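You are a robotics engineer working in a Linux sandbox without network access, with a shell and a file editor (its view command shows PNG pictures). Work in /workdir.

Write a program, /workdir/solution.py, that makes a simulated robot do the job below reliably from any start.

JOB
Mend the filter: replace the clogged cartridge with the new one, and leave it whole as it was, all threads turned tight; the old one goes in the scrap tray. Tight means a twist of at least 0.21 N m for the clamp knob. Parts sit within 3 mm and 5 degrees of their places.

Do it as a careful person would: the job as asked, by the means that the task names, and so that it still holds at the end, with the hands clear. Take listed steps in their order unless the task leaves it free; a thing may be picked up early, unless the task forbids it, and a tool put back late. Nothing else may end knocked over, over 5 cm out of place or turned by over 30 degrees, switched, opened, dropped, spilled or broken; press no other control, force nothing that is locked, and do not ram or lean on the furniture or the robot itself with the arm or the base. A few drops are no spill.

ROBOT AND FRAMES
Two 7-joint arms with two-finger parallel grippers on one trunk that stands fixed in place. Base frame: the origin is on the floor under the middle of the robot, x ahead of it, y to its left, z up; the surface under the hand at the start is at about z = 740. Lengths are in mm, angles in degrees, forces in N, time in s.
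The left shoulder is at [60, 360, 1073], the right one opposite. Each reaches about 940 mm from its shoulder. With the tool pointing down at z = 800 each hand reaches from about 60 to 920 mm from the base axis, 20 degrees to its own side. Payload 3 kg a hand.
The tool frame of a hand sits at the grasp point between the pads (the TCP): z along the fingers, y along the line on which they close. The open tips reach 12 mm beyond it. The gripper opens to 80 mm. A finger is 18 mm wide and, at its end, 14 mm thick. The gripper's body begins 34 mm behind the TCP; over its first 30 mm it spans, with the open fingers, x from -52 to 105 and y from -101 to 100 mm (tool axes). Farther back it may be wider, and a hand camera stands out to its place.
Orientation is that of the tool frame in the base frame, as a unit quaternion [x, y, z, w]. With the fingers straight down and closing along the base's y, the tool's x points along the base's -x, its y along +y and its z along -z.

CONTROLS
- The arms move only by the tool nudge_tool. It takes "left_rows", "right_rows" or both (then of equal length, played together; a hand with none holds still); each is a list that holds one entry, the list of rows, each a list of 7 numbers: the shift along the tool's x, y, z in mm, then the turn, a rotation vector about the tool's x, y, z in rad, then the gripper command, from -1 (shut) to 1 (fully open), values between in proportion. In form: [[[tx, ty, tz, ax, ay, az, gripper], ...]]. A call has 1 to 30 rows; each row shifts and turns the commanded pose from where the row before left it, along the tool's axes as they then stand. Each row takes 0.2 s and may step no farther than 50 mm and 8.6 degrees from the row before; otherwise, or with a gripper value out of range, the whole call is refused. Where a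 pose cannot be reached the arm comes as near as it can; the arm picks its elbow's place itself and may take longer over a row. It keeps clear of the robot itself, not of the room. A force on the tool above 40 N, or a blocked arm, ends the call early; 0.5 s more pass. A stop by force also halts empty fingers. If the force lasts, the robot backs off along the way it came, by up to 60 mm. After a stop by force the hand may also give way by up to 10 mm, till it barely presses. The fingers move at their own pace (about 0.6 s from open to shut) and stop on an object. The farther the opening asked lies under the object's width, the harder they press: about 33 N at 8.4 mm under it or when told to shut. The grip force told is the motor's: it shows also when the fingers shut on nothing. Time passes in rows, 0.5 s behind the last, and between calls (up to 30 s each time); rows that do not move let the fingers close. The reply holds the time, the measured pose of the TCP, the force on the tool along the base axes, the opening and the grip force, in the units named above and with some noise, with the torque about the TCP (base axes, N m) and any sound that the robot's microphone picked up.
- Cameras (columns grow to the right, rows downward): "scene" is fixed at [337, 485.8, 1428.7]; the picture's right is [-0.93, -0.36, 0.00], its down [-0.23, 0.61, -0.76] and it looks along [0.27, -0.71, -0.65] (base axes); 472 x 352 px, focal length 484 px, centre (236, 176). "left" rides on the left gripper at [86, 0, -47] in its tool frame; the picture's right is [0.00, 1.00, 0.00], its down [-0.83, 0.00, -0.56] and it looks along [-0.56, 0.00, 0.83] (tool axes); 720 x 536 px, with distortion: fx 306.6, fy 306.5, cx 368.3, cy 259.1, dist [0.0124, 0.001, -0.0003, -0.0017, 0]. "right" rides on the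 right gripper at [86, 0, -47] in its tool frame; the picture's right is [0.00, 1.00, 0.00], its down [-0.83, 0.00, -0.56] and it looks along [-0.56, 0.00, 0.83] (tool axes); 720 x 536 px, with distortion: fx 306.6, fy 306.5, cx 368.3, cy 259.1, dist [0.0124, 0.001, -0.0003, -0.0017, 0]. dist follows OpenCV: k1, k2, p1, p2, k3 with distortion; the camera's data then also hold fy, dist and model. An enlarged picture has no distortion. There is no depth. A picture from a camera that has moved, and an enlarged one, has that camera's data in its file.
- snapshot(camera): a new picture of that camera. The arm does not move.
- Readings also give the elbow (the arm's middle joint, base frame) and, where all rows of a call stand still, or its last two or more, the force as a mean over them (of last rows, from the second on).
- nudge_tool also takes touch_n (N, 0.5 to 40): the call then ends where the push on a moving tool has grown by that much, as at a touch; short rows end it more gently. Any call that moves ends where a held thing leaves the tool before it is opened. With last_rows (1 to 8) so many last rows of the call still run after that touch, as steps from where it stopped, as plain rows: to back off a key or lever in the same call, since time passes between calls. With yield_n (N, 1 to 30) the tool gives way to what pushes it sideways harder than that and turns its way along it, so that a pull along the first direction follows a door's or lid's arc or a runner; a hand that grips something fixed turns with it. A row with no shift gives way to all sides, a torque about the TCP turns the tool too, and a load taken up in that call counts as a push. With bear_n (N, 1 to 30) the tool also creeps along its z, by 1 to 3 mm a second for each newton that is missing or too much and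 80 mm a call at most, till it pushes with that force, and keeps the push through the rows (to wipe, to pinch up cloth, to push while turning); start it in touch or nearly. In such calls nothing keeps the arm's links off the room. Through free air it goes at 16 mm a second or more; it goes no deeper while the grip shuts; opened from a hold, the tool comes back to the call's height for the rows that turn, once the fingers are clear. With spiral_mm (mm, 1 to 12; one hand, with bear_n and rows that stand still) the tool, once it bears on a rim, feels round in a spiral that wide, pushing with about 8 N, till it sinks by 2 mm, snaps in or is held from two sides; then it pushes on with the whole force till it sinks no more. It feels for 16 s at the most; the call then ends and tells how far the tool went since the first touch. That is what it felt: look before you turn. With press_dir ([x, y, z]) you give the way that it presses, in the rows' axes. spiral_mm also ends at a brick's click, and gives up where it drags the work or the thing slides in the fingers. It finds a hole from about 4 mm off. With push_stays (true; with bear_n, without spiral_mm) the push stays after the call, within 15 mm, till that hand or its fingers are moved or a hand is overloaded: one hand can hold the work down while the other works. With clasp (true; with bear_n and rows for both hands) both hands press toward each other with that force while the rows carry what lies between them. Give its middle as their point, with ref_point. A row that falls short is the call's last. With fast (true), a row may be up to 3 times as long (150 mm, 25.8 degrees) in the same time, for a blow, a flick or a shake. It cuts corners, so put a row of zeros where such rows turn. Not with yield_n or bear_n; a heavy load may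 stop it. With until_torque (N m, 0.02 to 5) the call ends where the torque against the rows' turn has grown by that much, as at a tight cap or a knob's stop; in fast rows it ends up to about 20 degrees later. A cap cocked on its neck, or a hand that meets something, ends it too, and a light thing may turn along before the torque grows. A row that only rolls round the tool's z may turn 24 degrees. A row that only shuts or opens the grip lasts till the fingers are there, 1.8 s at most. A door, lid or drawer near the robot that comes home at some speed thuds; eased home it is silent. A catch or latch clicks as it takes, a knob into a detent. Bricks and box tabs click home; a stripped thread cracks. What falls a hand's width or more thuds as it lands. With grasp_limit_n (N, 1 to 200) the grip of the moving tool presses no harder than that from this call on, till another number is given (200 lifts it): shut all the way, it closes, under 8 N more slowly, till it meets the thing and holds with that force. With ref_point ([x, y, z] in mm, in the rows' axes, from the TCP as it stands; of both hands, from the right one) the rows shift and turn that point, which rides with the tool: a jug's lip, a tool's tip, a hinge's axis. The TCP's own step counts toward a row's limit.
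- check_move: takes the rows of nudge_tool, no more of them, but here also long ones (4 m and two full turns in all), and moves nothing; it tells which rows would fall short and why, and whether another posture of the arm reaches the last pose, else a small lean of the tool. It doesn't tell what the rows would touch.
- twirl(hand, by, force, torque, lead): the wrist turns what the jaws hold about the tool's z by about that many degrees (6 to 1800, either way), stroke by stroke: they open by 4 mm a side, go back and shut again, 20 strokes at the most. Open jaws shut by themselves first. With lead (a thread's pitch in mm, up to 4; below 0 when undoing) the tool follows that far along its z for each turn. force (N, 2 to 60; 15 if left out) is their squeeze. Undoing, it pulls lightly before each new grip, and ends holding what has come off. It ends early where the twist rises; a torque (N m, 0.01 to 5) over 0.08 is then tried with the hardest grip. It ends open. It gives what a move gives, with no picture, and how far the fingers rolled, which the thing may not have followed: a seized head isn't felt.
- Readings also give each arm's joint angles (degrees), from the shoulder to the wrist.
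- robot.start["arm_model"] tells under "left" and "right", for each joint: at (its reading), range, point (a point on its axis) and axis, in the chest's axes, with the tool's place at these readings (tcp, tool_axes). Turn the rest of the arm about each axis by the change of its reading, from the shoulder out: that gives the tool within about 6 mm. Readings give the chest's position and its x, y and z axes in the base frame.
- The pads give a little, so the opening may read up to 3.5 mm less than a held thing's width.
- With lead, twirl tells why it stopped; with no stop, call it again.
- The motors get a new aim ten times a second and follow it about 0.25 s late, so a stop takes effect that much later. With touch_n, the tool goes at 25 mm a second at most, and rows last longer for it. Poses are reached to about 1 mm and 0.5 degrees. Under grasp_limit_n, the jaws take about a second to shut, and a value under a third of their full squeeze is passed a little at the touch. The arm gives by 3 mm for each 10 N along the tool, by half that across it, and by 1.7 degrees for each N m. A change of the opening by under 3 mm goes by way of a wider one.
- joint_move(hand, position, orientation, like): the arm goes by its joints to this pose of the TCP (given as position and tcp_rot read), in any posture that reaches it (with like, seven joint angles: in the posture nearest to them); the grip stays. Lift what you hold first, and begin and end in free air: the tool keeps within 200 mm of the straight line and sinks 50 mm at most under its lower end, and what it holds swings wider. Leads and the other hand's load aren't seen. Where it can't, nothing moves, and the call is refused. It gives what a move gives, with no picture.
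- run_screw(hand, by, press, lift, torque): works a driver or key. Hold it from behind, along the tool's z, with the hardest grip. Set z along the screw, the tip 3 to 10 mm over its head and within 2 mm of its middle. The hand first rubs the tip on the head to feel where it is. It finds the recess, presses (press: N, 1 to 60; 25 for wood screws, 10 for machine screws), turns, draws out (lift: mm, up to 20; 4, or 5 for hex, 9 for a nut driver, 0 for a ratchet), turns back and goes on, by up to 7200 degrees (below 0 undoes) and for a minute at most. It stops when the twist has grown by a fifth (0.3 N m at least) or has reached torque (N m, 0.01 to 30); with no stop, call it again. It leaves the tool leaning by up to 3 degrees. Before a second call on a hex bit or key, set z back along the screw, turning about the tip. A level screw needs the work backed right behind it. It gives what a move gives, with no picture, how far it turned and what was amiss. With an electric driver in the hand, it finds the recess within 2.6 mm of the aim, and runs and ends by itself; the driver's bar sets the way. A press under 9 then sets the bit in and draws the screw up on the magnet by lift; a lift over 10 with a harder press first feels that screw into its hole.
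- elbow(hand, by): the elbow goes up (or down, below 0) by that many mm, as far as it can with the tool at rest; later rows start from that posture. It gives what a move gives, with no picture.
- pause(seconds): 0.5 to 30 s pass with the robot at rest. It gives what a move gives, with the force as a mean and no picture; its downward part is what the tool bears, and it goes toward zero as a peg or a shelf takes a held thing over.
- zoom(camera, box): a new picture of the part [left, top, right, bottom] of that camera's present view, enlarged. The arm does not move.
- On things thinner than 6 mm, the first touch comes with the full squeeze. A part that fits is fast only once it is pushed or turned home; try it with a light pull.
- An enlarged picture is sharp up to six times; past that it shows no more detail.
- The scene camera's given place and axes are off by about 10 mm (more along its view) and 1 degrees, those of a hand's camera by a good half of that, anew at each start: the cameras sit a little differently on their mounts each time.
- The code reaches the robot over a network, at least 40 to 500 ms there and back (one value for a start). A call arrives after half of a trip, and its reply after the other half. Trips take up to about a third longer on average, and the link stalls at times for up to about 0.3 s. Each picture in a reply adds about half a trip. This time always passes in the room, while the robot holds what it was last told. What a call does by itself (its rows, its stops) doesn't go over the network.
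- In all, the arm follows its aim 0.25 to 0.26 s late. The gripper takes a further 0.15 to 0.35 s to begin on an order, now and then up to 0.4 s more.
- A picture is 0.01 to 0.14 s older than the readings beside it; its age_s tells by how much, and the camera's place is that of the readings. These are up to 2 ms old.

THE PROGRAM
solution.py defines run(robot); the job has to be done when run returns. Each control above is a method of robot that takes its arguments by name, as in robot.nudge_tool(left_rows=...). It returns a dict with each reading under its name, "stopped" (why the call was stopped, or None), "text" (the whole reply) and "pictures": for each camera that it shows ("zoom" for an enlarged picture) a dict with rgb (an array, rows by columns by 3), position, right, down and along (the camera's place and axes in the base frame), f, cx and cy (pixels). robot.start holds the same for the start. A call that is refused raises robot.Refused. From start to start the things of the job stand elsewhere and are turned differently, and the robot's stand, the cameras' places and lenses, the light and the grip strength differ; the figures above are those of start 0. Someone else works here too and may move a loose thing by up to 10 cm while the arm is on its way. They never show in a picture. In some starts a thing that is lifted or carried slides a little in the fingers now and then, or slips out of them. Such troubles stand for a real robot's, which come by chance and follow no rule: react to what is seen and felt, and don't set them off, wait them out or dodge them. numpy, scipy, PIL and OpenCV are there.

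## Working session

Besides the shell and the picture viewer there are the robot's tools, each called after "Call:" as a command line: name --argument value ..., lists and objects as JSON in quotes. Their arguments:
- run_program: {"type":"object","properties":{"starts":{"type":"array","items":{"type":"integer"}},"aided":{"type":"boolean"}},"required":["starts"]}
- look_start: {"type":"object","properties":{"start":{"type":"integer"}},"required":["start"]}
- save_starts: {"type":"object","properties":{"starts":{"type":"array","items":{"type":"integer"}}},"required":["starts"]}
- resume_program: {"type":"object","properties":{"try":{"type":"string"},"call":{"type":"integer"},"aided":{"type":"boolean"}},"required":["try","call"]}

Start 0 reads:
clock: 0.0
left_position: [570.1, 122.6, 1149.9]
left_tcp_rot: [0.0, 1.0, 0.0, 0.0]
left_wrist_force: [0.3, 0.3, 0.0]
left_torque: [-0.04, 0.03, -0.02]
left_width: 80.3
left_grasp_force: 0.0
left_joint angles: [20.4, 0.1, 4.6, 106.7, 0.0, 73.2, 25.0]
left_elbow: [136.4, 324.8, 1388.9]
right_position: [505.1, -250.9, 1088.7]
right_tcp_rot: [0.0, 1.0, 0.0, 0.0]
right_wrist_force: [-0.2, -0.9, -0.5]
right_torque: [0.02, 0.05, -0.01]
right_width: 80.3
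right_grasp_force: 0.0
right_joint angles: [6.0, -16.3, 7.2, 133.6, 2.3, 62.6, 11.9]
right_elbow: [47.8, -352.1, 1398.1]
chest position: [0.0, 0.0, 1072.9]
chest axes: [[1.0, 0.0004, 0.0], [-0.0004, 1.0, 0.0], [0.0, 0.0, 1.0]]
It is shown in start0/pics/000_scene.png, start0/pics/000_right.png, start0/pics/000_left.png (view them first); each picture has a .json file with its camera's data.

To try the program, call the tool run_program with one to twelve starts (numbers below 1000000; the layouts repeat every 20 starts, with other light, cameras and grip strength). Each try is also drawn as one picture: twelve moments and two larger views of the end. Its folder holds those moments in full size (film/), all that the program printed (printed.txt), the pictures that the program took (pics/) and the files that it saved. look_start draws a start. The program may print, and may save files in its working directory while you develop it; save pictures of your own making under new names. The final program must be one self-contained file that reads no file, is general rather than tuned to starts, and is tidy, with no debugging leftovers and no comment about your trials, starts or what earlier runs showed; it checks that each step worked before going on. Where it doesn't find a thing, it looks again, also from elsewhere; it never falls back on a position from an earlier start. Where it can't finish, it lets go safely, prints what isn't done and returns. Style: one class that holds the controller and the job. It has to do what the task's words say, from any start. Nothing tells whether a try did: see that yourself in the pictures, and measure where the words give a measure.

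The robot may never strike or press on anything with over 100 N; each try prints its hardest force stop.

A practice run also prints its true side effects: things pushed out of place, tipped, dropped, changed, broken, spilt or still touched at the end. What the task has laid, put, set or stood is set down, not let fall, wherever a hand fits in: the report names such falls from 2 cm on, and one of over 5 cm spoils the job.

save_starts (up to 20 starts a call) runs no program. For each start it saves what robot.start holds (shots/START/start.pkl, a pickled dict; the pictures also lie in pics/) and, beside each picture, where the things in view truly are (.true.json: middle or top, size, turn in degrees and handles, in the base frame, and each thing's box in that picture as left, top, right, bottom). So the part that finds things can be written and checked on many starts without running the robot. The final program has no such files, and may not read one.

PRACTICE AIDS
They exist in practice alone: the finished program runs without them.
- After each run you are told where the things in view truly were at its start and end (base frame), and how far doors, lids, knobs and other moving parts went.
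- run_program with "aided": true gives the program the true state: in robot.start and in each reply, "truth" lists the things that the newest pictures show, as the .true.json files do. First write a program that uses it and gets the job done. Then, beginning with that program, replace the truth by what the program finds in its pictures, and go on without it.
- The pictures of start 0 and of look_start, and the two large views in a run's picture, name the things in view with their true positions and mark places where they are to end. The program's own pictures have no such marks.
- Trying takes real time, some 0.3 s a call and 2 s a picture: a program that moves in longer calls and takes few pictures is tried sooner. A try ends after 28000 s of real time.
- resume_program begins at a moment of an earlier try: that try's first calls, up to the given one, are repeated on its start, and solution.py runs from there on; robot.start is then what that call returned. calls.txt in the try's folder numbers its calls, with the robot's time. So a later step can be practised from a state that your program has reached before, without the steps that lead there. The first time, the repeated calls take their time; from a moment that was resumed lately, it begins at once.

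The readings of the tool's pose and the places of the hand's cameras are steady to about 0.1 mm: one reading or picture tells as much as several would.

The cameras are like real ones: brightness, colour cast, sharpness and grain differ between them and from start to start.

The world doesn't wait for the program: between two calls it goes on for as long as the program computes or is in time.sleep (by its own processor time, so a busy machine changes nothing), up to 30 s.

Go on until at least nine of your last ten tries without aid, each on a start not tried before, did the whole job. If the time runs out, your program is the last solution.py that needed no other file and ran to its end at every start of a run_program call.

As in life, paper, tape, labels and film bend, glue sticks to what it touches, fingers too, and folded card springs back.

```bash
cd /workdir; ls -laR . | head -50; cat start0/pics/*.json
```

```text
.:
total 16
drwxr-xr-x  4 agent agent 4096 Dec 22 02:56 .
drwxr-xr-x 22 root  root  4096 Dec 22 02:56 ..
drwxr-xr-x  2 agent agent 4096 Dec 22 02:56 pics
drwxr-xr-x  3 agent agent 4096 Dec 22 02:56 start0

./pics:
total 8
drwxr-xr-x 2 agent agent 4096 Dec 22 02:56 .
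drwxr-xr-x 4 agent agent 4096 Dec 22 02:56 ..

./start0:
total 12
drwxr-xr-x 3 agent agent 4096 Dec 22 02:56 .
drwxr-xr-x 4 agent agent 4096 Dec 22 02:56 ..
drwxr-xr-x 2 agent agent 4096 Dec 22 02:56 pics

./start0/pics:
total 1160
drwxr-xr-x 2 agent agent   4096 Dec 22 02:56 .
drwxr-xr-x 3 agent agent   4096 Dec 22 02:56 ..
-rw-r--r-- 1 agent agent    271 Jan  1  1970 000_left.json
-rw-r--r-- 1 agent agent 439150 Jan  1  1970 000_left.png
-rw-r--r-- 1 agent agent    272 Jan  1  1970 000_right.json
-rw-r--r-- 1 agent agent 469107 Jan  1  1970 000_right.png
-rw-r--r-- 1 agent agent    196 Jan  1  1970 000_scene.json
-rw-r--r-- 1 agent agent 250424 Jan  1  1970 000_scene.png
{"position": [485.0, 122.8, 1197.8], "right": [-0.0017, 1.0, 0.0001], "down": [0.8273, 0.0014, 0.5617], "along": [0.5617, 0.0011, -0.8273], "f": 306.6, "cx": 368.3, "cy": 259.1, "fy": 306.5, "dist": [0.0124, 0.001, -0.0003, -0.0017, 0], "model": "radial", "age_s": 0.044}{"position": [419.6, -251.0, 1135.8], "right": [-0.0015, 1.0, 0.0001], "down": [0.8276, 0.0013, 0.5612], "along": [0.5612, 0.0009, -0.8276], "f": 306.6, "cx": 368.3, "cy": 259.1, "fy": 306.5, "dist": [0.0124, 0.001, -0.0003, -0.0017, 0], "model": "radial", "age_s": 0.041}{"position": [337.0, 485.8, 1428.7], "right": [-0.9336, -0.3583, 0.0], "down": [-0.2325, 0.6059, -0.7608], "along": [0.2726, -0.7103, -0.649], "f": 483.6, "cx": 236.0, "cy": 176.0, "age_s": 0.076}
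```

View /workdir/start0/pics/000_scene.png

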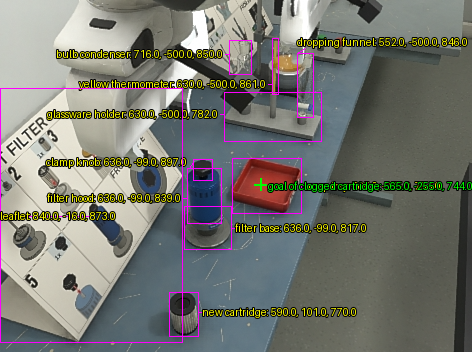

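View /workdir/start0/pics/000_right.png

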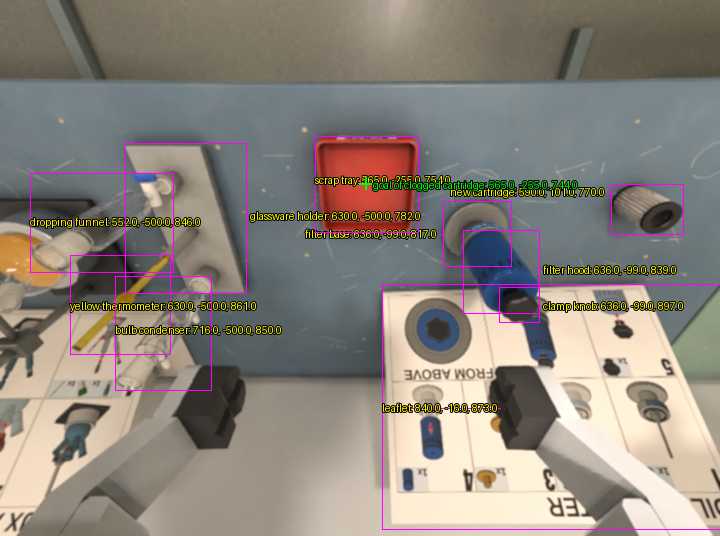

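View /workdir/start0/pics/000_left.png

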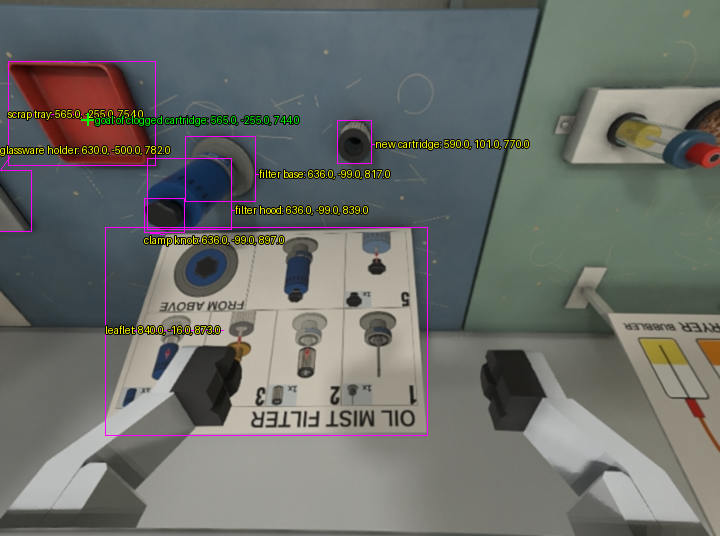

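Call:
save_starts --starts '[0,1,2,3,4,5,6,7,8,9,10,11,12,13,14,15,16,17,18,19]'

```text
shots/0: start.pkl, pics/000_scene.true.json, pics/000_right.true.json, pics/000_left.true.json
shots/1: start.pkl, pics/000_scene.true.json, pics/000_right.true.json, pics/000_left.true.json
shots/2: start.pkl, pics/000_scene.true.json, pics/000_right.true.json, pics/000_left.true.json
shots/3: start.pkl, pics/000_scene.true.json, pics/000_right.true.json, pics/000_left.true.json
shots/4: start.pkl, pics/000_scene.true.json, pics/000_right.true.json, pics/000_left.true.json
shots/5: start.pkl, pics/000_scene.true.json, pics/000_right.true.json, pics/000_left.true.json
shots/6: start.pkl, pics/000_scene.true.json, pics/000_right.true.json, pics/000_left.true.json
shots/7: start.pkl, pics/000_scene.true.json, pics/000_right.true.json, pics/000_left.true.json
shots/8: start.pkl, pics/000_scene.true.json, pics/000_right.true.json, pics/000_left.true.json
shots/9: start.pkl, pics/000_scene.true.json, pics/000_right.true.json, pics/000_left.true.json
shots/10: start.pkl, pics/000_scene.true.json, pics/000_right.true.json, pics/000_left.true.json
shots/11: start.pkl, pics/000_scene.true.json, pics/000_right.true.json, pics/000_left.true.json
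shots/12: start.pkl, pics/000_scene.true.json, pics/000_right.true.json, pics/000_left.true.json
shots/13: start.pkl, pics/000_scene.true.json, pics/000_right.true.json, pics/000_left.true.json
shots/14: start.pkl, pics/000_scene.true.json, pics/000_right.true.json, pics/000_left.true.json
shots/15: start.pkl, pics/000_scene.true.json, pics/000_right.true.json, pics/000_left.true.json
shots/16: start.pkl, pics/000_scene.true.json, pics/000_right.true.json, pics/000_left.true.json
shots/17: start.pkl, pics/000_scene.true.json, pics/000_right.true.json, pics/000_left.true.json
shots/18: start.pkl, pics/000_scene.true.json, pics/000_right.true.json, pics/000_left.true.json
shots/19: start.pkl, pics/000_scene.true.json, pics/000_right.true.json, pics/000_left.true.json
```

```bash
cd /workdir; ls -R shots | head -30; for f in shots/0/pics/*.true.json; do echo $f; cat $f; echo; done; python3 -V; nproc; free -g; pip list 2>/dev/null
```

```text
shots:
0
1
10
11
12
13
14
15
16
17
18
19
2
3
4
5
6
7
8
9

shots/0:
pics
start.pkl

shots/0/pics:
000_left.json
000_left.png
000_left.true.json
shots/0/pics/000_left.true.json
{"time_s": 0.0, "things": [{"name": "filter base", "centre": [636.0, -99.0, 817.0], "size": [90.0, 90.0, 155.0], "yaw": -97.0, "tilt": 0, "foot_top_z": [740.0, 895.0], "box": [185, 136, 255, 201]}, {"name": "new cartridge", "centre": [590.0, 101.0, 770.0], "size": [42.0, 42.0, 60.0], "yaw": 17.0, "tilt": 0, "foot_top_z": [740.0, 800.0], "box": [337, 120, 371, 163]}, {"name": "filter hood", "centre": [636.0, -99.0, 839.0], "size": [58.0, 58.0, 88.0], "yaw": -97.0, "tilt": 0, "foot_top_z": [795.0, 883.0], "box": [147, 158, 231, 229]}, {"name": "clamp knob", "centre": [636.0, -99.0, 897.0], "size": [33.0, 33.0, 28.0], "yaw": -97.0, "tilt": 0, "foot_top_z": [883.0, 911.0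], "box": [144, 198, 184, 232]}, {"name": "scrap", "top": [565.0, -255.0, 744.0], "size": [114.0, 114.0], "yaw": -90.0}, {"name": "dropping funnel", "centre": [552.0, -500.0, 846.0], "size": [32.0, 39.0, 181.0], "yaw": -90.0, "tilt": 0, "foot_top_z": [756.0, 937.0]}, {"name": "scrap tray", "centre": [565.0, -255.0, 754.0], "size": [120.0, 120.0, 28.0], "yaw": -90.0, "tilt": 0, "foot_top_z": [740.0, 768.0], "box": [8, 61, 155, 165]}, {"name": "yellow thermometer", "centre": [630.0, -500.0, 861.0], "size": [14.0, 12.0, 210.0], "yaw": -90.0, "tilt": 0, "foot_top_z": [756.0, 966.0]}, {"name": "bulb condenser", "centre": [716.0, -500.0, 850.0], "size": [34.0, 55.0, 189.0], "yaw": -90.0, "tilt": 0, "foot_top_z": [756.0, 945.0]}, {"name": "glassware holder", "centre": [630.0, -500.0, 782.0], "size": [90.0, 230.0, 85.0], "yaw": -90.0, "tilt": 0, "foot_top_z": [740.0, 825.0], "box": [-10, 170, 31, 231]}, {"name": "leaflet", "centre": [840.0, -16.0, 873.0], "size": [420.0, 193.0, 265.0], "yaw": -88.0, "tilt": 0, "foot_top_z": [740.0, 1005.0], "box": [105, 227, 427, 435]}]}
shots/0/pics/000_right.true.json
{"time_s": 0.0, "things": [{"name": "filter base", "centre": [636.0, -99.0, 817.0], "size": [90.0, 90.0, 155.0], "yaw": -97.0, "tilt": 0, "foot_top_z": [740.0, 895.0], "box": [443, 201, 511, 266]}, {"name": "new cartridge", "centre": [590.0, 101.0, 770.0], "size": [42.0, 42.0, 60.0], "yaw": 17.0, "tilt": 0, "foot_top_z": [740.0, 800.0], "box": [611, 184, 683, 234]}, {"name": "filter hood", "centre": [636.0, -99.0, 839.0], "size": [58.0, 58.0, 88.0], "yaw": -97.0, "tilt": 0, "foot_top_z": [795.0, 883.0], "box": [463, 230, 539, 313]}, {"name": "clamp knob", "centre": [636.0, -99.0, 897.0], "size": [33.0, 33.0, 28.0], "yaw": -97.0, "tilt": 0, "foot_top_z": [883.0, 911.0], "box": [499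, 287, 539, 322]}, {"name": "scrap", "top": [565.0, -255.0, 744.0], "size": [114.0, 114.0], "yaw": -90.0}, {"name": "dropping funnel", "centre": [552.0, -500.0, 846.0], "size": [32.0, 39.0, 181.0], "yaw": -90.0, "tilt": 0, "foot_top_z": [756.0, 937.0], "box": [30, 173, 173, 272]}, {"name": "scrap tray", "centre": [565.0, -255.0, 754.0], "size": [120.0, 120.0, 28.0], "yaw": -90.0, "tilt": 0, "foot_top_z": [740.0, 768.0], "box": [315, 136, 418, 232]}, {"name": "yellow thermometer", "centre": [630.0, -500.0, 861.0], "size": [14.0, 12.0, 210.0], "yaw": -90.0, "tilt": 0, "foot_top_z": [756.0, 966.0], "box": [70, 255, 170, 354]}, {"name": "bulb condenser", "centre": [716.0, -500.0, 850.0], "size": [34.0, 55.0, 189.0], "yaw": -90.0, "tilt": 0, "foot_top_z": [756.0, 945.0], "box": [115, 276, 211, 390]}, {"name": "glassware holder", "centre": [630.0, -500.0, 782.0], "size": [90.0, 230.0, 85.0], "yaw": -90.0, "tilt": 0, "foot_top_z": [740.0, 825.0], "box": [125, 143, 246, 293]}, {"name": "leaflet", "centre": [840.0, -16.0, 873.0], "size": [420.0, 193.0, 265.0], "yaw": -88.0, "tilt": 0, "foot_top_z": [740.0, 1005.0], "box": [382, 284, 745, 529]}]}
shots/0/pics/000_scene.true.json
{"time_s": 0.0, "things": [{"name": "filter base", "centre": [636.0, -99.0, 817.0], "size": [90.0, 90.0, 155.0], "yaw": -97.0, "tilt": 0, "foot_top_z": [740.0, 895.0], "box": [184, 206, 231, 249]}, {"name": "new cartridge", "centre": [590.0, 101.0, 770.0], "size": [42.0, 42.0, 60.0], "yaw": 17.0, "tilt": 0, "foot_top_z": [740.0, 800.0], "box": [169, 292, 198, 336]}, {"name": "filter hood", "centre": [636.0, -99.0, 839.0], "size": [58.0, 58.0, 88.0], "yaw": -97.0, "tilt": 0, "foot_top_z": [795.0, 883.0], "box": [187, 168, 221, 223]}, {"name": "clamp knob", "centre": [636.0, -99.0, 897.0], "size": [33.0, 33.0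, 28.0], "yaw": -97.0, "tilt": 0, "foot_top_z": [883.0, 911.0], "box": [193, 159, 212, 180]}, {"name": "scrap", "top": [565.0, -255.0, 744.0], "size": [114.0, 114.0], "yaw": -90.0}, {"name": "dropping funnel", "centre": [552.0, -500.0, 846.0], "size": [32.0, 39.0, 181.0], "yaw": -90.0, "tilt": 0, "foot_top_z": [756.0, 937.0], "box": [297, 53, 313, 117]}, {"name": "scrap tray", "centre": [565.0, -255.0, 754.0], "size": [120.0, 120.0, 28.0], "yaw": -90.0, "tilt": 0, "foot_top_z": [740.0, 768.0], "box": [232, 158, 301, 213]}, {"name": "yellow thermometer", "centre": [630.0, -500.0, 861.0], "size": [14.0, 12.0, 210.0], "yaw": -90.0, "tilt": 0, "foot_top_z": [756.0, 966.0], "box": [272, 38, 278, 94]}, {"name": "bulb condenser", "centre": [716.0, -500.0, 850.0], "size": [34.0, 55.0, 189.0], "yaw": -90.0, "tilt": 0, "foot_top_z": [756.0, 945.0], "box": [229, 40, 251, 74]}, {"name": "glassware holder", "centre": [630.0, -500.0, 782.0], "size": [90.0, 230.0, 85.0], "yaw": -90.0, "tilt": 0, "foot_top_z": [740.0, 825.0], "box": [224, 92, 321, 141]}, {"name": "leaflet", "centre": [840.0, -16.0, 873.0], "size": [420.0, 193.0, 265.0], "yaw": -88.0, "tilt": 0, "foot_top_z": [740.0, 1005.0], "box": [0, 88, 182, 342]}]}
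Python 3.13.15
2
               total        used        free      shared  buff/cache   available
Mem:               3           0           3           0           0           3
Swap:              0           0           0
```

```bash
cd /workdir; mkdir -p dev; cat > dev/ov.py <<'E'
import json,pickle,numpy as np
from PIL import Image
for s in range(20):
    th={}
    for c in ['left','right','scene']:
        for t in json.load(open(f'shots/{s}/pics/000_{c}.true.json'))['things']:
            th.setdefault(t['name'],t)
    st=pickle.load(open(f'shots/{s}/start.pkl','rb'))
    print('==',s,st['left_position'],st['right_position'],st['pictures']['scene']['position'],st['chest position'])
    for n,t in th.items():
        if n!='scrap': print('   ',n,t.get('centre'),t['size'],t['yaw'],t.get('foot_top_z'))
st=pickle.load(open(f'shots/0/start.pkl','rb'))
print(st.keys()); print(st['text']); print(st['arm_model'])
for c in ['scene','left','right']:
  for k in range(2):
    ims=[Image.open(f'shots/{s}/pics/000_{c}.png').resize((472,352)) for s in range(k*10,k*10+10)]
    W=Image.new('RGB',(472*4,352*3))
    for i,im in enumerate(ims): W.paste(im,(472*(i%4),352*(i//4)))
    W.save(f'dev/ov_{c}{k}.png')
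E
python3 dev/ov.py; python3 -c "import cv2,scipy,numpy;print(cv2.__version__,scipy.__version__,numpy.__version__)"; python3 -c "import matplotlib"
```

```text
== 0 [570.1, 122.6, 1149.9] [505.1, -250.9, 1088.7] [ 337.   485.8 1428.7] [0.0, 0.0, 1072.9]
    filter base [636.0, -99.0, 817.0] [90.0, 90.0, 155.0] -97.0 [740.0, 895.0]
    new cartridge [590.0, 101.0, 770.0] [42.0, 42.0, 60.0] 17.0 [740.0, 800.0]
    filter hood [636.0, -99.0, 839.0] [58.0, 58.0, 88.0] -97.0 [795.0, 883.0]
    clamp knob [636.0, -99.0, 897.0] [33.0, 33.0, 28.0] -97.0 [883.0, 911.0]
    dropping funnel [552.0, -500.0, 846.0] [32.0, 39.0, 181.0] -90.0 [756.0, 937.0]
    scrap tray [565.0, -255.0, 754.0] [120.0, 120.0, 28.0] -90.0 [740.0, 768.0]
    yellow thermometer [630.0, -500.0, 861.0] [14.0, 12.0, 210.0] -90.0 [756.0, 966.0]
    bulb condenser [716.0, -500.0, 850.0] [34.0, 55.0, 189.0] -90.0 [756.0, 945.0]
    glassware holder [630.0, -500.0, 782.0] [90.0, 230.0, 85.0] -90.0 [740.0, 825.0]
    leaflet [840.0, -16.0, 873.0] [420.0, 193.0, 265.0] -88.0 [740.0, 1005.0]
== 1 [635.6, 213.5, 1069.6] [566.9, -262.6, 1153.8] [ 222.  -499.9 1523.7] [-0.1, 0.1, 1072.9]
    filter base [556.0, 2.0, 817.0] [90.0, 90.0, 155.0] -141.0 [740.0, 895.0]
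    new cartridge [651.0, 118.0, 770.0] [42.0, 42.0, 60.0] 84.0 [740.0, 800.0]
    filter hood [556.0, 2.0, 839.0] [58.0, 58.0, 88.0] -141.0 [795.0, 883.0]
    clamp knob [556.0, 2.0, 897.0] [33.0, 33.0, 28.0] -141.0 [883.0, 911.0]
    leaflet [868.0, 137.0, 873.0] [420.0, 193.0, 265.0] -91.0 [740.0, 1005.0]
    yellow thermometer [630.0, -450.0, 861.0] [14.0, 12.0, 210.0] -90.0 [756.0, 966.0]
    dropping funnel [552.0, -450.0, 846.0] [32.0, 39.0, 181.0] -90.0 [756.0, 937.0]
    bulb condenser [716.0, -450.0, 850.0] [34.0, 55.0, 189.0] -90.0 [756.0, 945.0]
    scrap tray [565.0, -205.0, 754.0] [120.0, 120.0, 28.0] -90.0 [740.0, 768.0]
    glassware holder [630.0, -450.0, 782.0] [90.0, 230.0, 85.0] -90.0 [740.0, 825.0]
== 2 [496.1, 351.8, 1091.2] [544.6, -102.1, 1099.5] [ 244.8 -442.2 1503.1] [-0.0, 0.1, 1072.9]
    filter base [584.0, 180.0, 817.0] [90.0, 90.0, 155.0] -110.0 [740.0, 895.0]
    new cartridge [609.0, 36.0, 770.0] [42.0, 42.0, 60.0] -79.0 [740.0, 800.0]
    filter hood [584.0, 180.0, 839.0] [58.0, 58.0, 88.0] -110.0 [795.0, 883.0]
    clamp knob [584.0, 180.0, 897.0] [33.0, 33.0, 28.0] -110.0 [883.0, 911.0]
    scrap tray [565.0, -155.0, 754.0] [120.0, 120.0, 28.0] -90.0 [740.0, 768.0]
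    leaflet [787.0, -53.0, 873.0] [420.0, 193.0, 265.0] -83.0 [740.0, 1005.0]
    dropping funnel [552.0, -400.0, 846.0] [32.0, 39.0, 181.0] -90.0 [756.0, 937.0]
    yellow thermometer [630.0, -400.0, 861.0] [14.0, 12.0, 210.0] -90.0 [756.0, 966.0]
    bulb condenser [716.0, -400.0, 850.0] [34.0, 55.0, 189.0] -90.0 [756.0, 945.0]
    hose plug [355.0, 565.0, 747.0] [17.0, 15.0, 44.0] -180.0 [740.0, 755.0]
== 3 [483.5, 249.3, 1074.7] [572.0, -195.7, 1092.6] [ 109.8 -176.9 1969.3] [0.2, 0.0, 1073.1]
    filter base [609.0, 15.0, 817.0] [90.0, 90.0, 155.0] -82.0 [740.0, 895.0]
    new cartridge [654.0, 275.0, 770.0] [42.0, 42.0, 60.0] 87.0 [740.0, 800.0]
    filter hood [609.0, 15.0, 839.0] [58.0, 58.0, 88.0] -82.0 [795.0, 883.0]
    clamp knob [609.0, 15.0, 897.0] [33.0, 33.0, 28.0] -82.0 [883.0, 911.0]
    yellow thermometer [580.0, -400.0, 861.0] [14.0, 12.0, 210.0] -90.0 [756.0, 966.0]
    dropping funnel [502.0, -400.0, 846.0] [32.0, 39.0, 181.0] -90.0 [756.0, 937.0]
    bulb condenser [666.0, -400.0, 850.0] [34.0, 55.0, 189.0] -90.0 [756.0, 945.0]
    scrap tray [515.0, -155.0, 754.0] [120.0, 120.0, 28.0] -90.0 [740.0, 768.0]
    glassware holder [580.0, -400.0, 782.0] [90.0, 230.0, 85.0] -90.0 [740.0, 825.0]
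    leaflet [806.0, 92.0, 873.0] [420.0, 193.0, 265.0] -93.0 [740.0, 1005.0]
== 4 [524.4, 98.2, 1098.5] [560.5, -281.4, 1069.0] [ 220.4   11.8 2004.2] [0.1, 0.1, 1073.0]
    filter base [597.0, -64.0, 817.0] [90.0, 90.0, 155.0] -129.0 [740.0, 895.0]
    new cartridge [719.0, -98.0, 770.0] [42.0, 42.0, 60.0] -161.0 [740.0, 800.0]
    filter hood [597.0, -64.0, 839.0] [58.0, 58.0, 88.0] -129.0 [795.0, 883.0]
    clamp knob [597.0, -64.0, 897.0] [33.0, 33.0, 28.0] -129.0 [883.0, 911.0]
    yellow thermometer [630.0, -500.0, 861.0] [14.0, 12.0, 210.0] -90.0 [756.0, 966.0]
    dropping funnel [552.0, -500.0, 846.0] [32.0, 39.0, 181.0] -90.0 [756.0, 937.0]
    scrap tray [565.0, -255.0, 754.0] [120.0, 120.0, 28.0] -90.0 [740.0, 768.0]
    bulb condenser [716.0, -500.0, 850.0] [34.0, 55.0, 189.0] -90.0 [756.0, 945.0]
    glassware holder [630.0, -500.0, 782.0] [90.0, 230.0, 85.0] -90.0 [740.0, 825.0]
== 5 [407.5, 50.2, 1094.5] [556.0, -339.9, 1087.5] [ 136.2 -639.9 1432.7] [0.0, -0.0, 1072.8]
    filter base [484.0, -108.0, 817.0] [90.0, 90.0, 155.0] -55.0 [740.0, 895.0]
    new cartridge [618.0, -106.0, 770.0] [42.0, 42.0, 60.0] 74.0 [740.0, 800.0]
    filter hood [484.0, -108.0, 839.0] [58.0, 58.0, 88.0] -55.0 [795.0, 883.0]
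    clamp knob [484.0, -108.0, 897.0] [33.0, 33.0, 28.0] -55.0 [883.0, 911.0]
    yellow thermometer [580.0, -500.0, 861.0] [14.0, 12.0, 210.0] -90.0 [756.0, 966.0]
    dropping funnel [502.0, -500.0, 846.0] [32.0, 39.0, 181.0] -90.0 [756.0, 937.0]
    bulb condenser [666.0, -500.0, 850.0] [34.0, 55.0, 189.0] -90.0 [756.0, 945.0]
    scrap tray [515.0, -255.0, 754.0] [120.0, 120.0, 28.0] -90.0 [740.0, 768.0]
    glassware holder [580.0, -500.0, 782.0] [90.0, 230.0, 85.0] -90.0 [740.0, 825.0]
    leaflet [831.0, -107.0, 873.0] [420.0, 193.0, 265.0] -91.0 [740.0, 1005.0]
== 6 [589.9, 220.7, 1082.9] [663.2, -164.3, 1141.3] [ 439.9 -607.3 1373.4] [0.0, 0.2, 1073.1]
    filter base [606.0, 56.0, 817.0] [90.0, 90.0, 155.0] -103.0 [740.0, 895.0]
    new cartridge [712.0, 105.0, 770.0] [42.0, 42.0, 60.0] -153.0 [740.0, 800.0]
    filter hood [606.0, 56.0, 839.0] [58.0, 58.0, 88.0] -103.0 [795.0, 883.0]
    clamp knob [606.0, 56.0, 897.0] [33.0, 33.0, 28.0] -103.0 [883.0, 911.0]
    yellow thermometer [680.0, -400.0, 861.0] [14.0, 12.0, 210.0] -90.0 [756.0, 966.0]
    dropping funnel [602.0, -400.0, 846.0] [32.0, 39.0, 181.0] -90.0 [756.0, 937.0]
    bulb condenser [766.0, -400.0, 850.0] [34.0, 55.0, 189.0] -90.0 [756.0, 945.0]
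    scrap tray [615.0, -155.0, 754.0] [120.0, 120.0, 28.0] -90.0 [740.0, 768.0]
    leaflet [937.0, -2.0, 873.0] [420.0, 193.0, 265.0] -89.0 [740.0, 1005.0]
== 7 [626.7, 285.4, 1117.9] [586.7, -249.0, 1087.3] [ 265.7  544.1 1465.1] [0.1, -0.0, 1072.9]
    filter base [543.0, 64.0, 817.0] [90.0, 90.0, 155.0] -124.0 [740.0, 895.0]
    new cartridge [664.0, 86.0, 770.0] [42.0, 42.0, 60.0] -126.0 [740.0, 800.0]
    filter hood [543.0, 64.0, 839.0] [58.0, 58.0, 88.0] -124.0 [795.0, 883.0]
    clamp knob [543.0, 64.0, 897.0] [33.0, 33.0, 28.0] -124.0 [883.0, 911.0]
    yellow thermometer [580.0, -400.0, 861.0] [14.0, 12.0, 210.0] -90.0 [756.0, 966.0]
    dropping funnel [502.0, -400.0, 846.0] [32.0, 39.0, 181.0] -90.0 [756.0, 937.0]
    bulb condenser [666.0, -400.0, 850.0] [34.0, 55.0, 189.0] -90.0 [756.0, 945.0]
    scrap tray [515.0, -155.0, 754.0] [120.0, 120.0, 28.0] -90.0 [740.0, 768.0]
    glassware holder [580.0, -400.0, 782.0] [90.0, 230.0, 85.0] -90.0 [740.0, 825.0]
    leaflet [844.0, 79.0, 873.0] [420.0, 193.0, 265.0] -89.0 [740.0, 1005.0]
== 8 [405.5, 355.7, 1141.5] [407.0, -53.0, 1072.6] [ 315.2 -379.7 1570.2] [-0.0, -0.1, 1073.1]
    filter base [612.0, 286.0, 817.0] [90.0, 90.0, 155.0] -111.0 [740.0, 895.0]
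    new cartridge [524.0, 57.0, 770.0] [42.0, 42.0, 60.0] 74.0 [740.0, 800.0]
    filter hood [612.0, 286.0, 839.0] [58.0, 58.0, 88.0] -111.0 [795.0, 883.0]
    clamp knob [612.0, 286.0, 897.0] [33.0, 33.0, 28.0] -111.0 [883.0, 911.0]
    scrap tray [565.0, -155.0, 754.0] [120.0, 120.0, 28.0] -90.0 [740.0, 768.0]
    dropping funnel [552.0, -400.0, 846.0] [32.0, 39.0, 181.0] -90.0 [756.0, 937.0]
    hose plug [355.0, 565.0, 747.0] [17.0, 15.0, 44.0] -180.0 [740.0, 755.0]
== 9 [405.2, 66.1, 1098.2] [468.0, -320.2, 1106.6] [-122.5 -854.6 1570.2] [-0.0, -0.0, 1072.8]
    filter base [623.0, -97.0, 817.0] [90.0, 90.0, 155.0] -57.0 [740.0, 895.0]
    new cartridge [460.0, -3.0, 770.0] [42.0, 42.0, 60.0] 65.0 [740.0, 800.0]
    filter hood [623.0, -97.0, 839.0] [58.0, 58.0, 88.0] -57.0 [795.0, 883.0]
    clamp knob [623.0, -97.0, 897.0] [33.0, 33.0, 28.0] -57.0 [883.0, 911.0]
    dropping funnel [502.0, -500.0, 846.0] [32.0, 39.0, 181.0] -90.0 [756.0, 937.0]
    yellow thermometer [580.0, -500.0, 861.0] [14.0, 12.0, 210.0] -90.0 [756.0, 966.0]
    bulb condenser [666.0, -500.0, 850.0] [34.0, 55.0, 189.0] -90.0 [756.0, 945.0]
    scrap tray [515.0, -255.0, 754.0] [120.0, 120.0, 28.0] -90.0 [740.0, 768.0]
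    glassware holder [580.0, -500.0, 782.0] [90.0, 230.0, 85.0] -90.0 [740.0, 825.0]
== 10 [596.1, 304.0, 1071.1] [640.2, -252.5, 1081.0] [ 223.  -619.9 1339.9] [-0.1, -0.2, 1073.0]
    filter base [554.0, 55.0, 817.0] [90.0, 90.0, 155.0] -168.0 [740.0, 895.0]
    new cartridge [506.0, 224.0, 770.0] [42.0, 42.0, 60.0] -110.0 [740.0, 800.0]
    filter hood [554.0, 55.0, 839.0] [58.0, 58.0, 88.0] -168.0 [795.0, 883.0]
    clamp knob [554.0, 55.0, 897.0] [33.0, 33.0, 28.0] -168.0 [883.0, 911.0]
    yellow thermometer [580.0, -450.0, 861.0] [14.0, 12.0, 210.0] -90.0 [756.0, 966.0]
    bulb condenser [666.0, -450.0, 850.0] [34.0, 55.0, 189.0] -90.0 [756.0, 945.0]
    dropping funnel [502.0, -450.0, 846.0] [32.0, 39.0, 181.0] -90.0 [756.0, 937.0]
    scrap tray [515.0, -205.0, 754.0] [120.0, 120.0, 28.0] -90.0 [740.0, 768.0]
    leaflet [778.0, 67.0, 873.0] [420.0, 193.0, 265.0] -76.0 [740.0, 1005.0]
    glassware holder [580.0, -450.0, 782.0] [90.0, 230.0, 85.0] -90.0 [740.0, 825.0]
== 11 [584.8, 276.4, 1165.5] [546.0, -265.7, 1108.3] [ 388.7  618.3 1413.6] [-0.0, -0.0, 1073.0]
    filter base [626.0, 21.0, 817.0] [90.0, 90.0, 155.0] -166.0 [740.0, 895.0]
    new cartridge [593.0, 123.0, 770.0] [42.0, 42.0, 60.0] -25.0 [740.0, 800.0]
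    filter hood [626.0, 21.0, 839.0] [58.0, 58.0, 88.0] -166.0 [795.0, 883.0]
    clamp knob [626.0, 21.0, 897.0] [33.0, 33.0, 28.0] -166.0 [883.0, 911.0]
    dropping funnel [552.0, -400.0, 846.0] [32.0, 39.0, 181.0] -90.0 [756.0, 937.0]
    yellow thermometer [630.0, -400.0, 861.0] [14.0, 12.0, 210.0] -90.0 [756.0, 966.0]
    bulb condenser [716.0, -400.0, 850.0] [34.0, 55.0, 189.0] -90.0 [756.0, 945.0]
    scrap tray [565.0, -155.0, 754.0] [120.0, 120.0, 28.0] -90.0 [740.0, 768.0]
    glassware holder [630.0, -400.0, 782.0] [90.0, 230.0, 85.0] -90.0 [740.0, 825.0]
== 12 [578.2, 301.8, 1161.4] [517.3, -172.8, 1146.4] [  23.1  528.  1364.1] [-0.0, -0.1, 1073.1]
    filter base [537.0, 73.0, 817.0] [90.0, 90.0, 155.0] -38.0 [740.0, 895.0]
    new cartridge [639.0, 130.0, 770.0] [42.0, 42.0, 60.0] -91.0 [740.0, 800.0]
    filter hood [537.0, 73.0, 839.0] [58.0, 58.0, 88.0] -38.0 [795.0, 883.0]
    clamp knob [537.0, 73.0, 897.0] [33.0, 33.0, 28.0] -38.0 [883.0, 911.0]
    yellow thermometer [580.0, -350.0, 861.0] [14.0, 12.0, 210.0] -90.0 [756.0, 966.0]
    dropping funnel [502.0, -350.0, 846.0] [32.0, 39.0, 181.0] -90.0 [756.0, 937.0]
    bulb condenser [666.0, -350.0, 850.0] [34.0, 55.0, 189.0] -90.0 [756.0, 945.0]
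    scrap tray [515.0, -105.0, 754.0] [120.0, 120.0, 28.0] -90.0 [740.0, 768.0]
    glassware holder [580.0, -350.0, 782.0] [90.0, 230.0, 85.0] -90.0 [740.0, 825.0]
    leaflet [805.0, 111.0, 873.0] [420.0, 193.0, 265.0] -89.0 [740.0, 1005.0]
== 13 [659.1, 159.6, 1102.3] [584.8, -307.6, 1116.3] [ 207.3 -588.9 1467.2] [-0.1, -0.0, 1072.9]
    filter base [554.0, -66.0, 817.0] [90.0, 90.0, 155.0] -143.0 [740.0, 895.0]
    new cartridge [590.0, 99.0, 770.0] [42.0, 42.0, 60.0] 171.0 [740.0, 800.0]
    filter hood [554.0, -66.0, 839.0] [58.0, 58.0, 88.0] -143.0 [795.0, 883.0]
    clamp knob [554.0, -66.0, 897.0] [33.0, 33.0, 28.0] -143.0 [883.0, 911.0]
    yellow thermometer [580.0, -450.0, 861.0] [14.0, 12.0, 210.0] -90.0 [756.0, 966.0]
    dropping funnel [502.0, -450.0, 846.0] [32.0, 39.0, 181.0] -90.0 [756.0, 937.0]
    bulb condenser [666.0, -450.0, 850.0] [34.0, 55.0, 189.0] -90.0 [756.0, 945.0]
    leaflet [744.0, -35.0, 873.0] [420.0, 193.0, 265.0] -94.0 [740.0, 1005.0]
    scrap tray [515.0, -205.0, 754.0] [120.0, 120.0, 28.0] -90.0 [740.0, 768.0]
    glassware holder [580.0, -450.0, 782.0] [90.0, 230.0, 85.0] -90.0 [740.0, 825.0]
== 14 [544.3, 258.6, 1089.0] [545.1, -236.5, 1064.4] [ 205.3  628.8 1319.6] [-0.1, 0.1, 1073.1]
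    filter base [621.0, 43.0, 817.0] [90.0, 90.0, 155.0] -144.0 [740.0, 895.0]
    new cartridge [630.0, 151.0, 770.0] [42.0, 42.0, 60.0] 3.0 [740.0, 800.0]
    filter hood [621.0, 43.0, 839.0] [58.0, 58.0, 88.0] -144.0 [795.0, 883.0]
    clamp knob [621.0, 43.0, 897.0] [33.0, 33.0, 28.0] -144.0 [883.0, 911.0]
    yellow thermometer [580.0, -350.0, 861.0] [14.0, 12.0, 210.0] -90.0 [756.0, 966.0]
    dropping funnel [502.0, -350.0, 846.0] [32.0, 39.0, 181.0] -90.0 [756.0, 937.0]
    bulb condenser [666.0, -350.0, 850.0] [34.0, 55.0, 189.0] -90.0 [756.0, 945.0]
    glassware holder [580.0, -350.0, 782.0] [90.0, 230.0, 85.0] -90.0 [740.0, 825.0]
    scrap tray [515.0, -105.0, 754.0] [120.0, 120.0, 28.0] -90.0 [740.0, 768.0]
    leaflet [808.0, 89.0, 873.0] [420.0, 193.0, 265.0] -88.0 [740.0, 1005.0]
== 15 [522.5, 176.3, 1104.9] [624.6, -303.1, 1146.1] [ 155.6 -565.1 1438.2] [0.0, 0.0, 1073.0]
    filter base [609.0, -8.0, 817.0] [90.0, 90.0, 155.0] -103.0 [740.0, 895.0]
    new cartridge [581.0, 253.0, 770.0] [42.0, 42.0, 60.0] -18.0 [740.0, 800.0]
    filter hood [609.0, -8.0, 839.0] [58.0, 58.0, 88.0] -103.0 [795.0, 883.0]
    clamp knob [609.0, -8.0, 897.0] [33.0, 33.0, 28.0] -103.0 [883.0, 911.0]
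    yellow thermometer [580.0, -450.0, 861.0] [14.0, 12.0, 210.0] -90.0 [756.0, 966.0]
    bulb condenser [666.0, -450.0, 850.0] [34.0, 55.0, 189.0] -90.0 [756.0, 945.0]
    dropping funnel [502.0, -450.0, 846.0] [32.0, 39.0, 181.0] -90.0 [756.0, 937.0]
    glassware holder [580.0, -450.0, 782.0] [90.0, 230.0, 85.0] -90.0 [740.0, 825.0]
    scrap tray [515.0, -205.0, 754.0] [120.0, 120.0, 28.0] -90.0 [740.0, 768.0]
== 16 [528.8, 353.9, 1094.0] [552.1, -79.7, 1153.9] [  62.3  598.4 1404.9] [-0.0, -0.0, 1072.9]
    filter base [544.0, 151.0, 817.0] [90.0, 90.0, 155.0] -100.0 [740.0, 895.0]
    new cartridge [709.0, 201.0, 770.0] [42.0, 42.0, 60.0] -10.0 [740.0, 800.0]
    filter hood [544.0, 151.0, 839.0] [58.0, 58.0, 88.0] -100.0 [795.0, 883.0]
    clamp knob [544.0, 151.0, 897.0] [33.0, 33.0, 28.0] -100.0 [883.0, 911.0]
    scrap tray [630.0, -34.0, 754.0] [120.0, 120.0, 28.0] -29.0 [740.0, 768.0]
    hose plug [395.0, 545.0, 747.0] [17.0, 15.0, 44.0] -180.0 [740.0, 755.0]
    leaflet [836.0, -57.0, 873.0] [420.0, 193.0, 265.0] -90.0 [740.0, 1005.0]
== 17 [487.4, 282.7, 1140.4] [665.0, -166.0, 1106.3] [ 203.2  614.4 1397.4] [0.0, -0.0, 1073.1]
    filter base [642.0, 130.0, 817.0] [90.0, 90.0, 155.0] -78.0 [740.0, 895.0]
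    new cartridge [523.0, 196.0, 770.0] [42.0, 42.0, 60.0] -105.0 [740.0, 800.0]
    filter hood [642.0, 130.0, 839.0] [58.0, 58.0, 88.0] -78.0 [795.0, 883.0]
    clamp knob [642.0, 130.0, 897.0] [33.0, 33.0, 28.0] -78.0 [883.0, 911.0]
    yellow thermometer [630.0, -350.0, 861.0] [14.0, 12.0, 210.0] -90.0 [756.0, 966.0]
    bulb condenser [716.0, -350.0, 850.0] [34.0, 55.0, 189.0] -90.0 [756.0, 945.0]
    dropping funnel [552.0, -350.0, 846.0] [32.0, 39.0, 181.0] -90.0 [756.0, 937.0]
    scrap tray [565.0, -105.0, 754.0] [120.0, 120.0, 28.0] -90.0 [740.0, 768.0]
    glassware holder [630.0, -350.0, 782.0] [90.0, 230.0, 85.0] -90.0 [740.0, 825.0]
    leaflet [816.0, 125.0, 873.0] [420.0, 193.0, 265.0] -88.0 [740.0, 1005.0]
== 18 [575.8, 145.9, 1128.6] [457.2, -313.1, 1108.3] [ -78.4 -861.4 1561.9] [0.1, -0.1, 1073.1]
    filter base [616.0, -93.0, 817.0] [90.0, 90.0, 155.0] -12.0 [740.0, 895.0]
    new cartridge [714.0, 67.0, 770.0] [42.0, 42.0, 60.0] 157.0 [740.0, 800.0]
    filter hood [616.0, -93.0, 839.0] [58.0, 58.0, 88.0] -12.0 [795.0, 883.0]
    clamp knob [616.0, -93.0, 897.0] [33.0, 33.0, 28.0] -12.0 [883.0, 911.0]
    dropping funnel [502.0, -550.0, 846.0] [32.0, 39.0, 181.0] -90.0 [756.0, 937.0]
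    yellow thermometer [580.0, -550.0, 861.0] [14.0, 12.0, 210.0] -90.0 [756.0, 966.0]
    scrap tray [515.0, -305.0, 754.0] [120.0, 120.0, 28.0] -90.0 [740.0, 768.0]
    bulb condenser [666.0, -550.0, 850.0] [34.0, 55.0, 189.0] -90.0 [756.0, 945.0]
    glassware holder [580.0, -550.0, 782.0] [90.0, 230.0, 85.0] -90.0 [740.0, 825.0]
== 19 [508.8, 244.2, 1107.4] [600.3, -245.3, 1124.6] [ 151.9 -596.4 1432.6] [-0.2, -0.1, 1073.1]
    filter base [540.0, 46.0, 817.0] [90.0, 90.0, 155.0] -108.0 [740.0, 895.0]
    new cartridge [649.0, 157.0, 770.0] [42.0, 42.0, 60.0] 90.0 [740.0, 800.0]
    filter hood [540.0, 46.0, 839.0] [58.0, 58.0, 88.0] -108.0 [795.0, 883.0]
    clamp knob [540.0, 46.0, 897.0] [33.0, 33.0, 28.0] -108.0 [883.0, 911.0]
    leaflet [823.0, -176.0, 873.0] [420.0, 193.0, 265.0] -88.0 [740.0, 1005.0]
    scrap tray [567.0, -124.0, 754.0] [120.0, 120.0, 28.0] 129.0 [740.0, 768.0]
    yellow thermometer [580.0, -550.0, 861.0] [14.0, 12.0, 210.0] -90.0 [756.0, 966.0]
    bulb condenser [666.0, -550.0, 850.0] [34.0, 55.0, 189.0] -90.0 [756.0, 945.0]
    dropping funnel [502.0, -550.0, 846.0] [32.0, 39.0, 181.0] -90.0 [756.0, 937.0]
    hose plug [350.0, 450.0, 747.0] [17.0, 15.0, 44.0] -180.0 [740.0, 755.0]
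dict_keys(['stopped', 'text', 'clock', 'left_position', 'left_tcp_rot', 'left_wrist_force', 'left_torque', 'left_width', 'left_grasp_force', 'left_joint angles', 'left_elbow', 'right_position', 'right_tcp_rot', 'right_wrist_force', 'right_torque', 'right_width', 'right_grasp_force', 'right_joint angles', 'right_elbow', 'chest position', 'chest axes', 'pictures', 'arm_model'])
clock: 0.0
left_position: [570.1, 122.6, 1149.9]
left_tcp_rot: [0.0, 1.0, 0.0, 0.0]
left_wrist_force: [0.3, 0.3, 0.0]
left_torque: [-0.04, 0.03, -0.02]
left_width: 80.3
left_grasp_force: 0.0
left_joint angles: [20.4, 0.1, 4.6, 106.7, 0.0, 73.2, 25.0]
left_elbow: [136.4, 324.8, 1388.9]
right_position: [505.1, -250.9, 1088.7]
right_tcp_rot: [0.0, 1.0, 0.0, 0.0]
right_wrist_force: [-0.2, -0.9, -0.5]
right_torque: [0.02, 0.05, -0.01]
right_width: 80.3
right_grasp_force: 0.0
right_joint angles: [6.0, -16.3, 7.2, 133.6, 2.3, 62.6, 11.9]
right_elbow: [47.8, -352.1, 1398.1]
chest position: [0.0, 0.0, 1072.9]
chest axes: [[1.0, 0.0004, 0.0], [-0.0004, 1.0, 0.0], [0.0, 0.0, 1.0]]
{'left': {'at': [20.38, 0.12, 4.59, 106.66, -0.01, 73.22, 25.0], 'range': [[-164.0, 164.0], [-99.0, 99.0], [-164.0, 164.0], [6.0, 174.0], [-164.0, 164.0], [-33.0, 179.0], [-209.0, 119.0]], 'point': [[60.0, 360.0, 0.0], [60.0, 360.0, 0.0], [60.6, 359.8, 316.0], [135.4, 324.9, 315.8], [490.3, 159.7, 283.9], [490.3, 159.7, 283.9], [570.0, 122.5, 176.9]], 'axis': [[0.0, 0.0, -1.0], [0.3483, 0.9374, 0.0], [-0.002, 0.0007, -1.0], [0.4222, 0.9065, -0.0002], [-0.8679, 0.4042, 0.2888], [0.4222, 0.9065, 0.0], [0.0, 0.0, 1.0]], 'slides': [False, False, False, False, False, False, False], 'tcp': [570.0, 122.5, 76.9], 'tool_axes': [[-1.0, -0.0003, 0.0], [-0.0003, 1.0, 0.0], [0.0, 0.0, -1.0]]}, 'right': {'at': [6.0, -16.25, 7.25, 133.58, 2.27, 62.58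, 11.89], 'range': [[-164.0, 164.0], [-99.0, 99.0], [-164.0, 164.0], [6.0, 174.0], [-164.0, 164.0], [-33.0, 179.0], [-209.0, 119.0]], 'point': [[60.0, -360.0, 0.0], [60.0, -360.0, 0.0], [-28.0, -369.2, 303.4], [49.1, -350.7, 326.3], [419.1, -269.3, 222.6], [419.1, -269.3, 222.6], [505.2, -251.2, 115.5]], 'axis': [[0.0, 0.0, 1.0], [-0.1045, 0.9945, 0.0], [-0.2784, -0.0293, 0.96], [-0.2241, 0.9739, -0.0353], [0.8685, 0.1831, -0.4607], [-0.2064, 0.9785, -0.0001], [-0.0001, -0.0001, -1.0]], 'slides': [False, False, False, False, False, False, False], 'tcp': [505.2, -251.2, 15.5], 'tool_axes': [[-1.0, -0.0004, 0.0001], [-0.0004, 1.0, -0.0001], [-0.0001, -0.0001, -1.0]]}}
4.12.0 1.16.1 2.3.5Traceback (most recent call last):
  File "<string>", line 1, in <module>
    import matplotlib
ModuleNotFoundError: No module named 'matplotlib'
```

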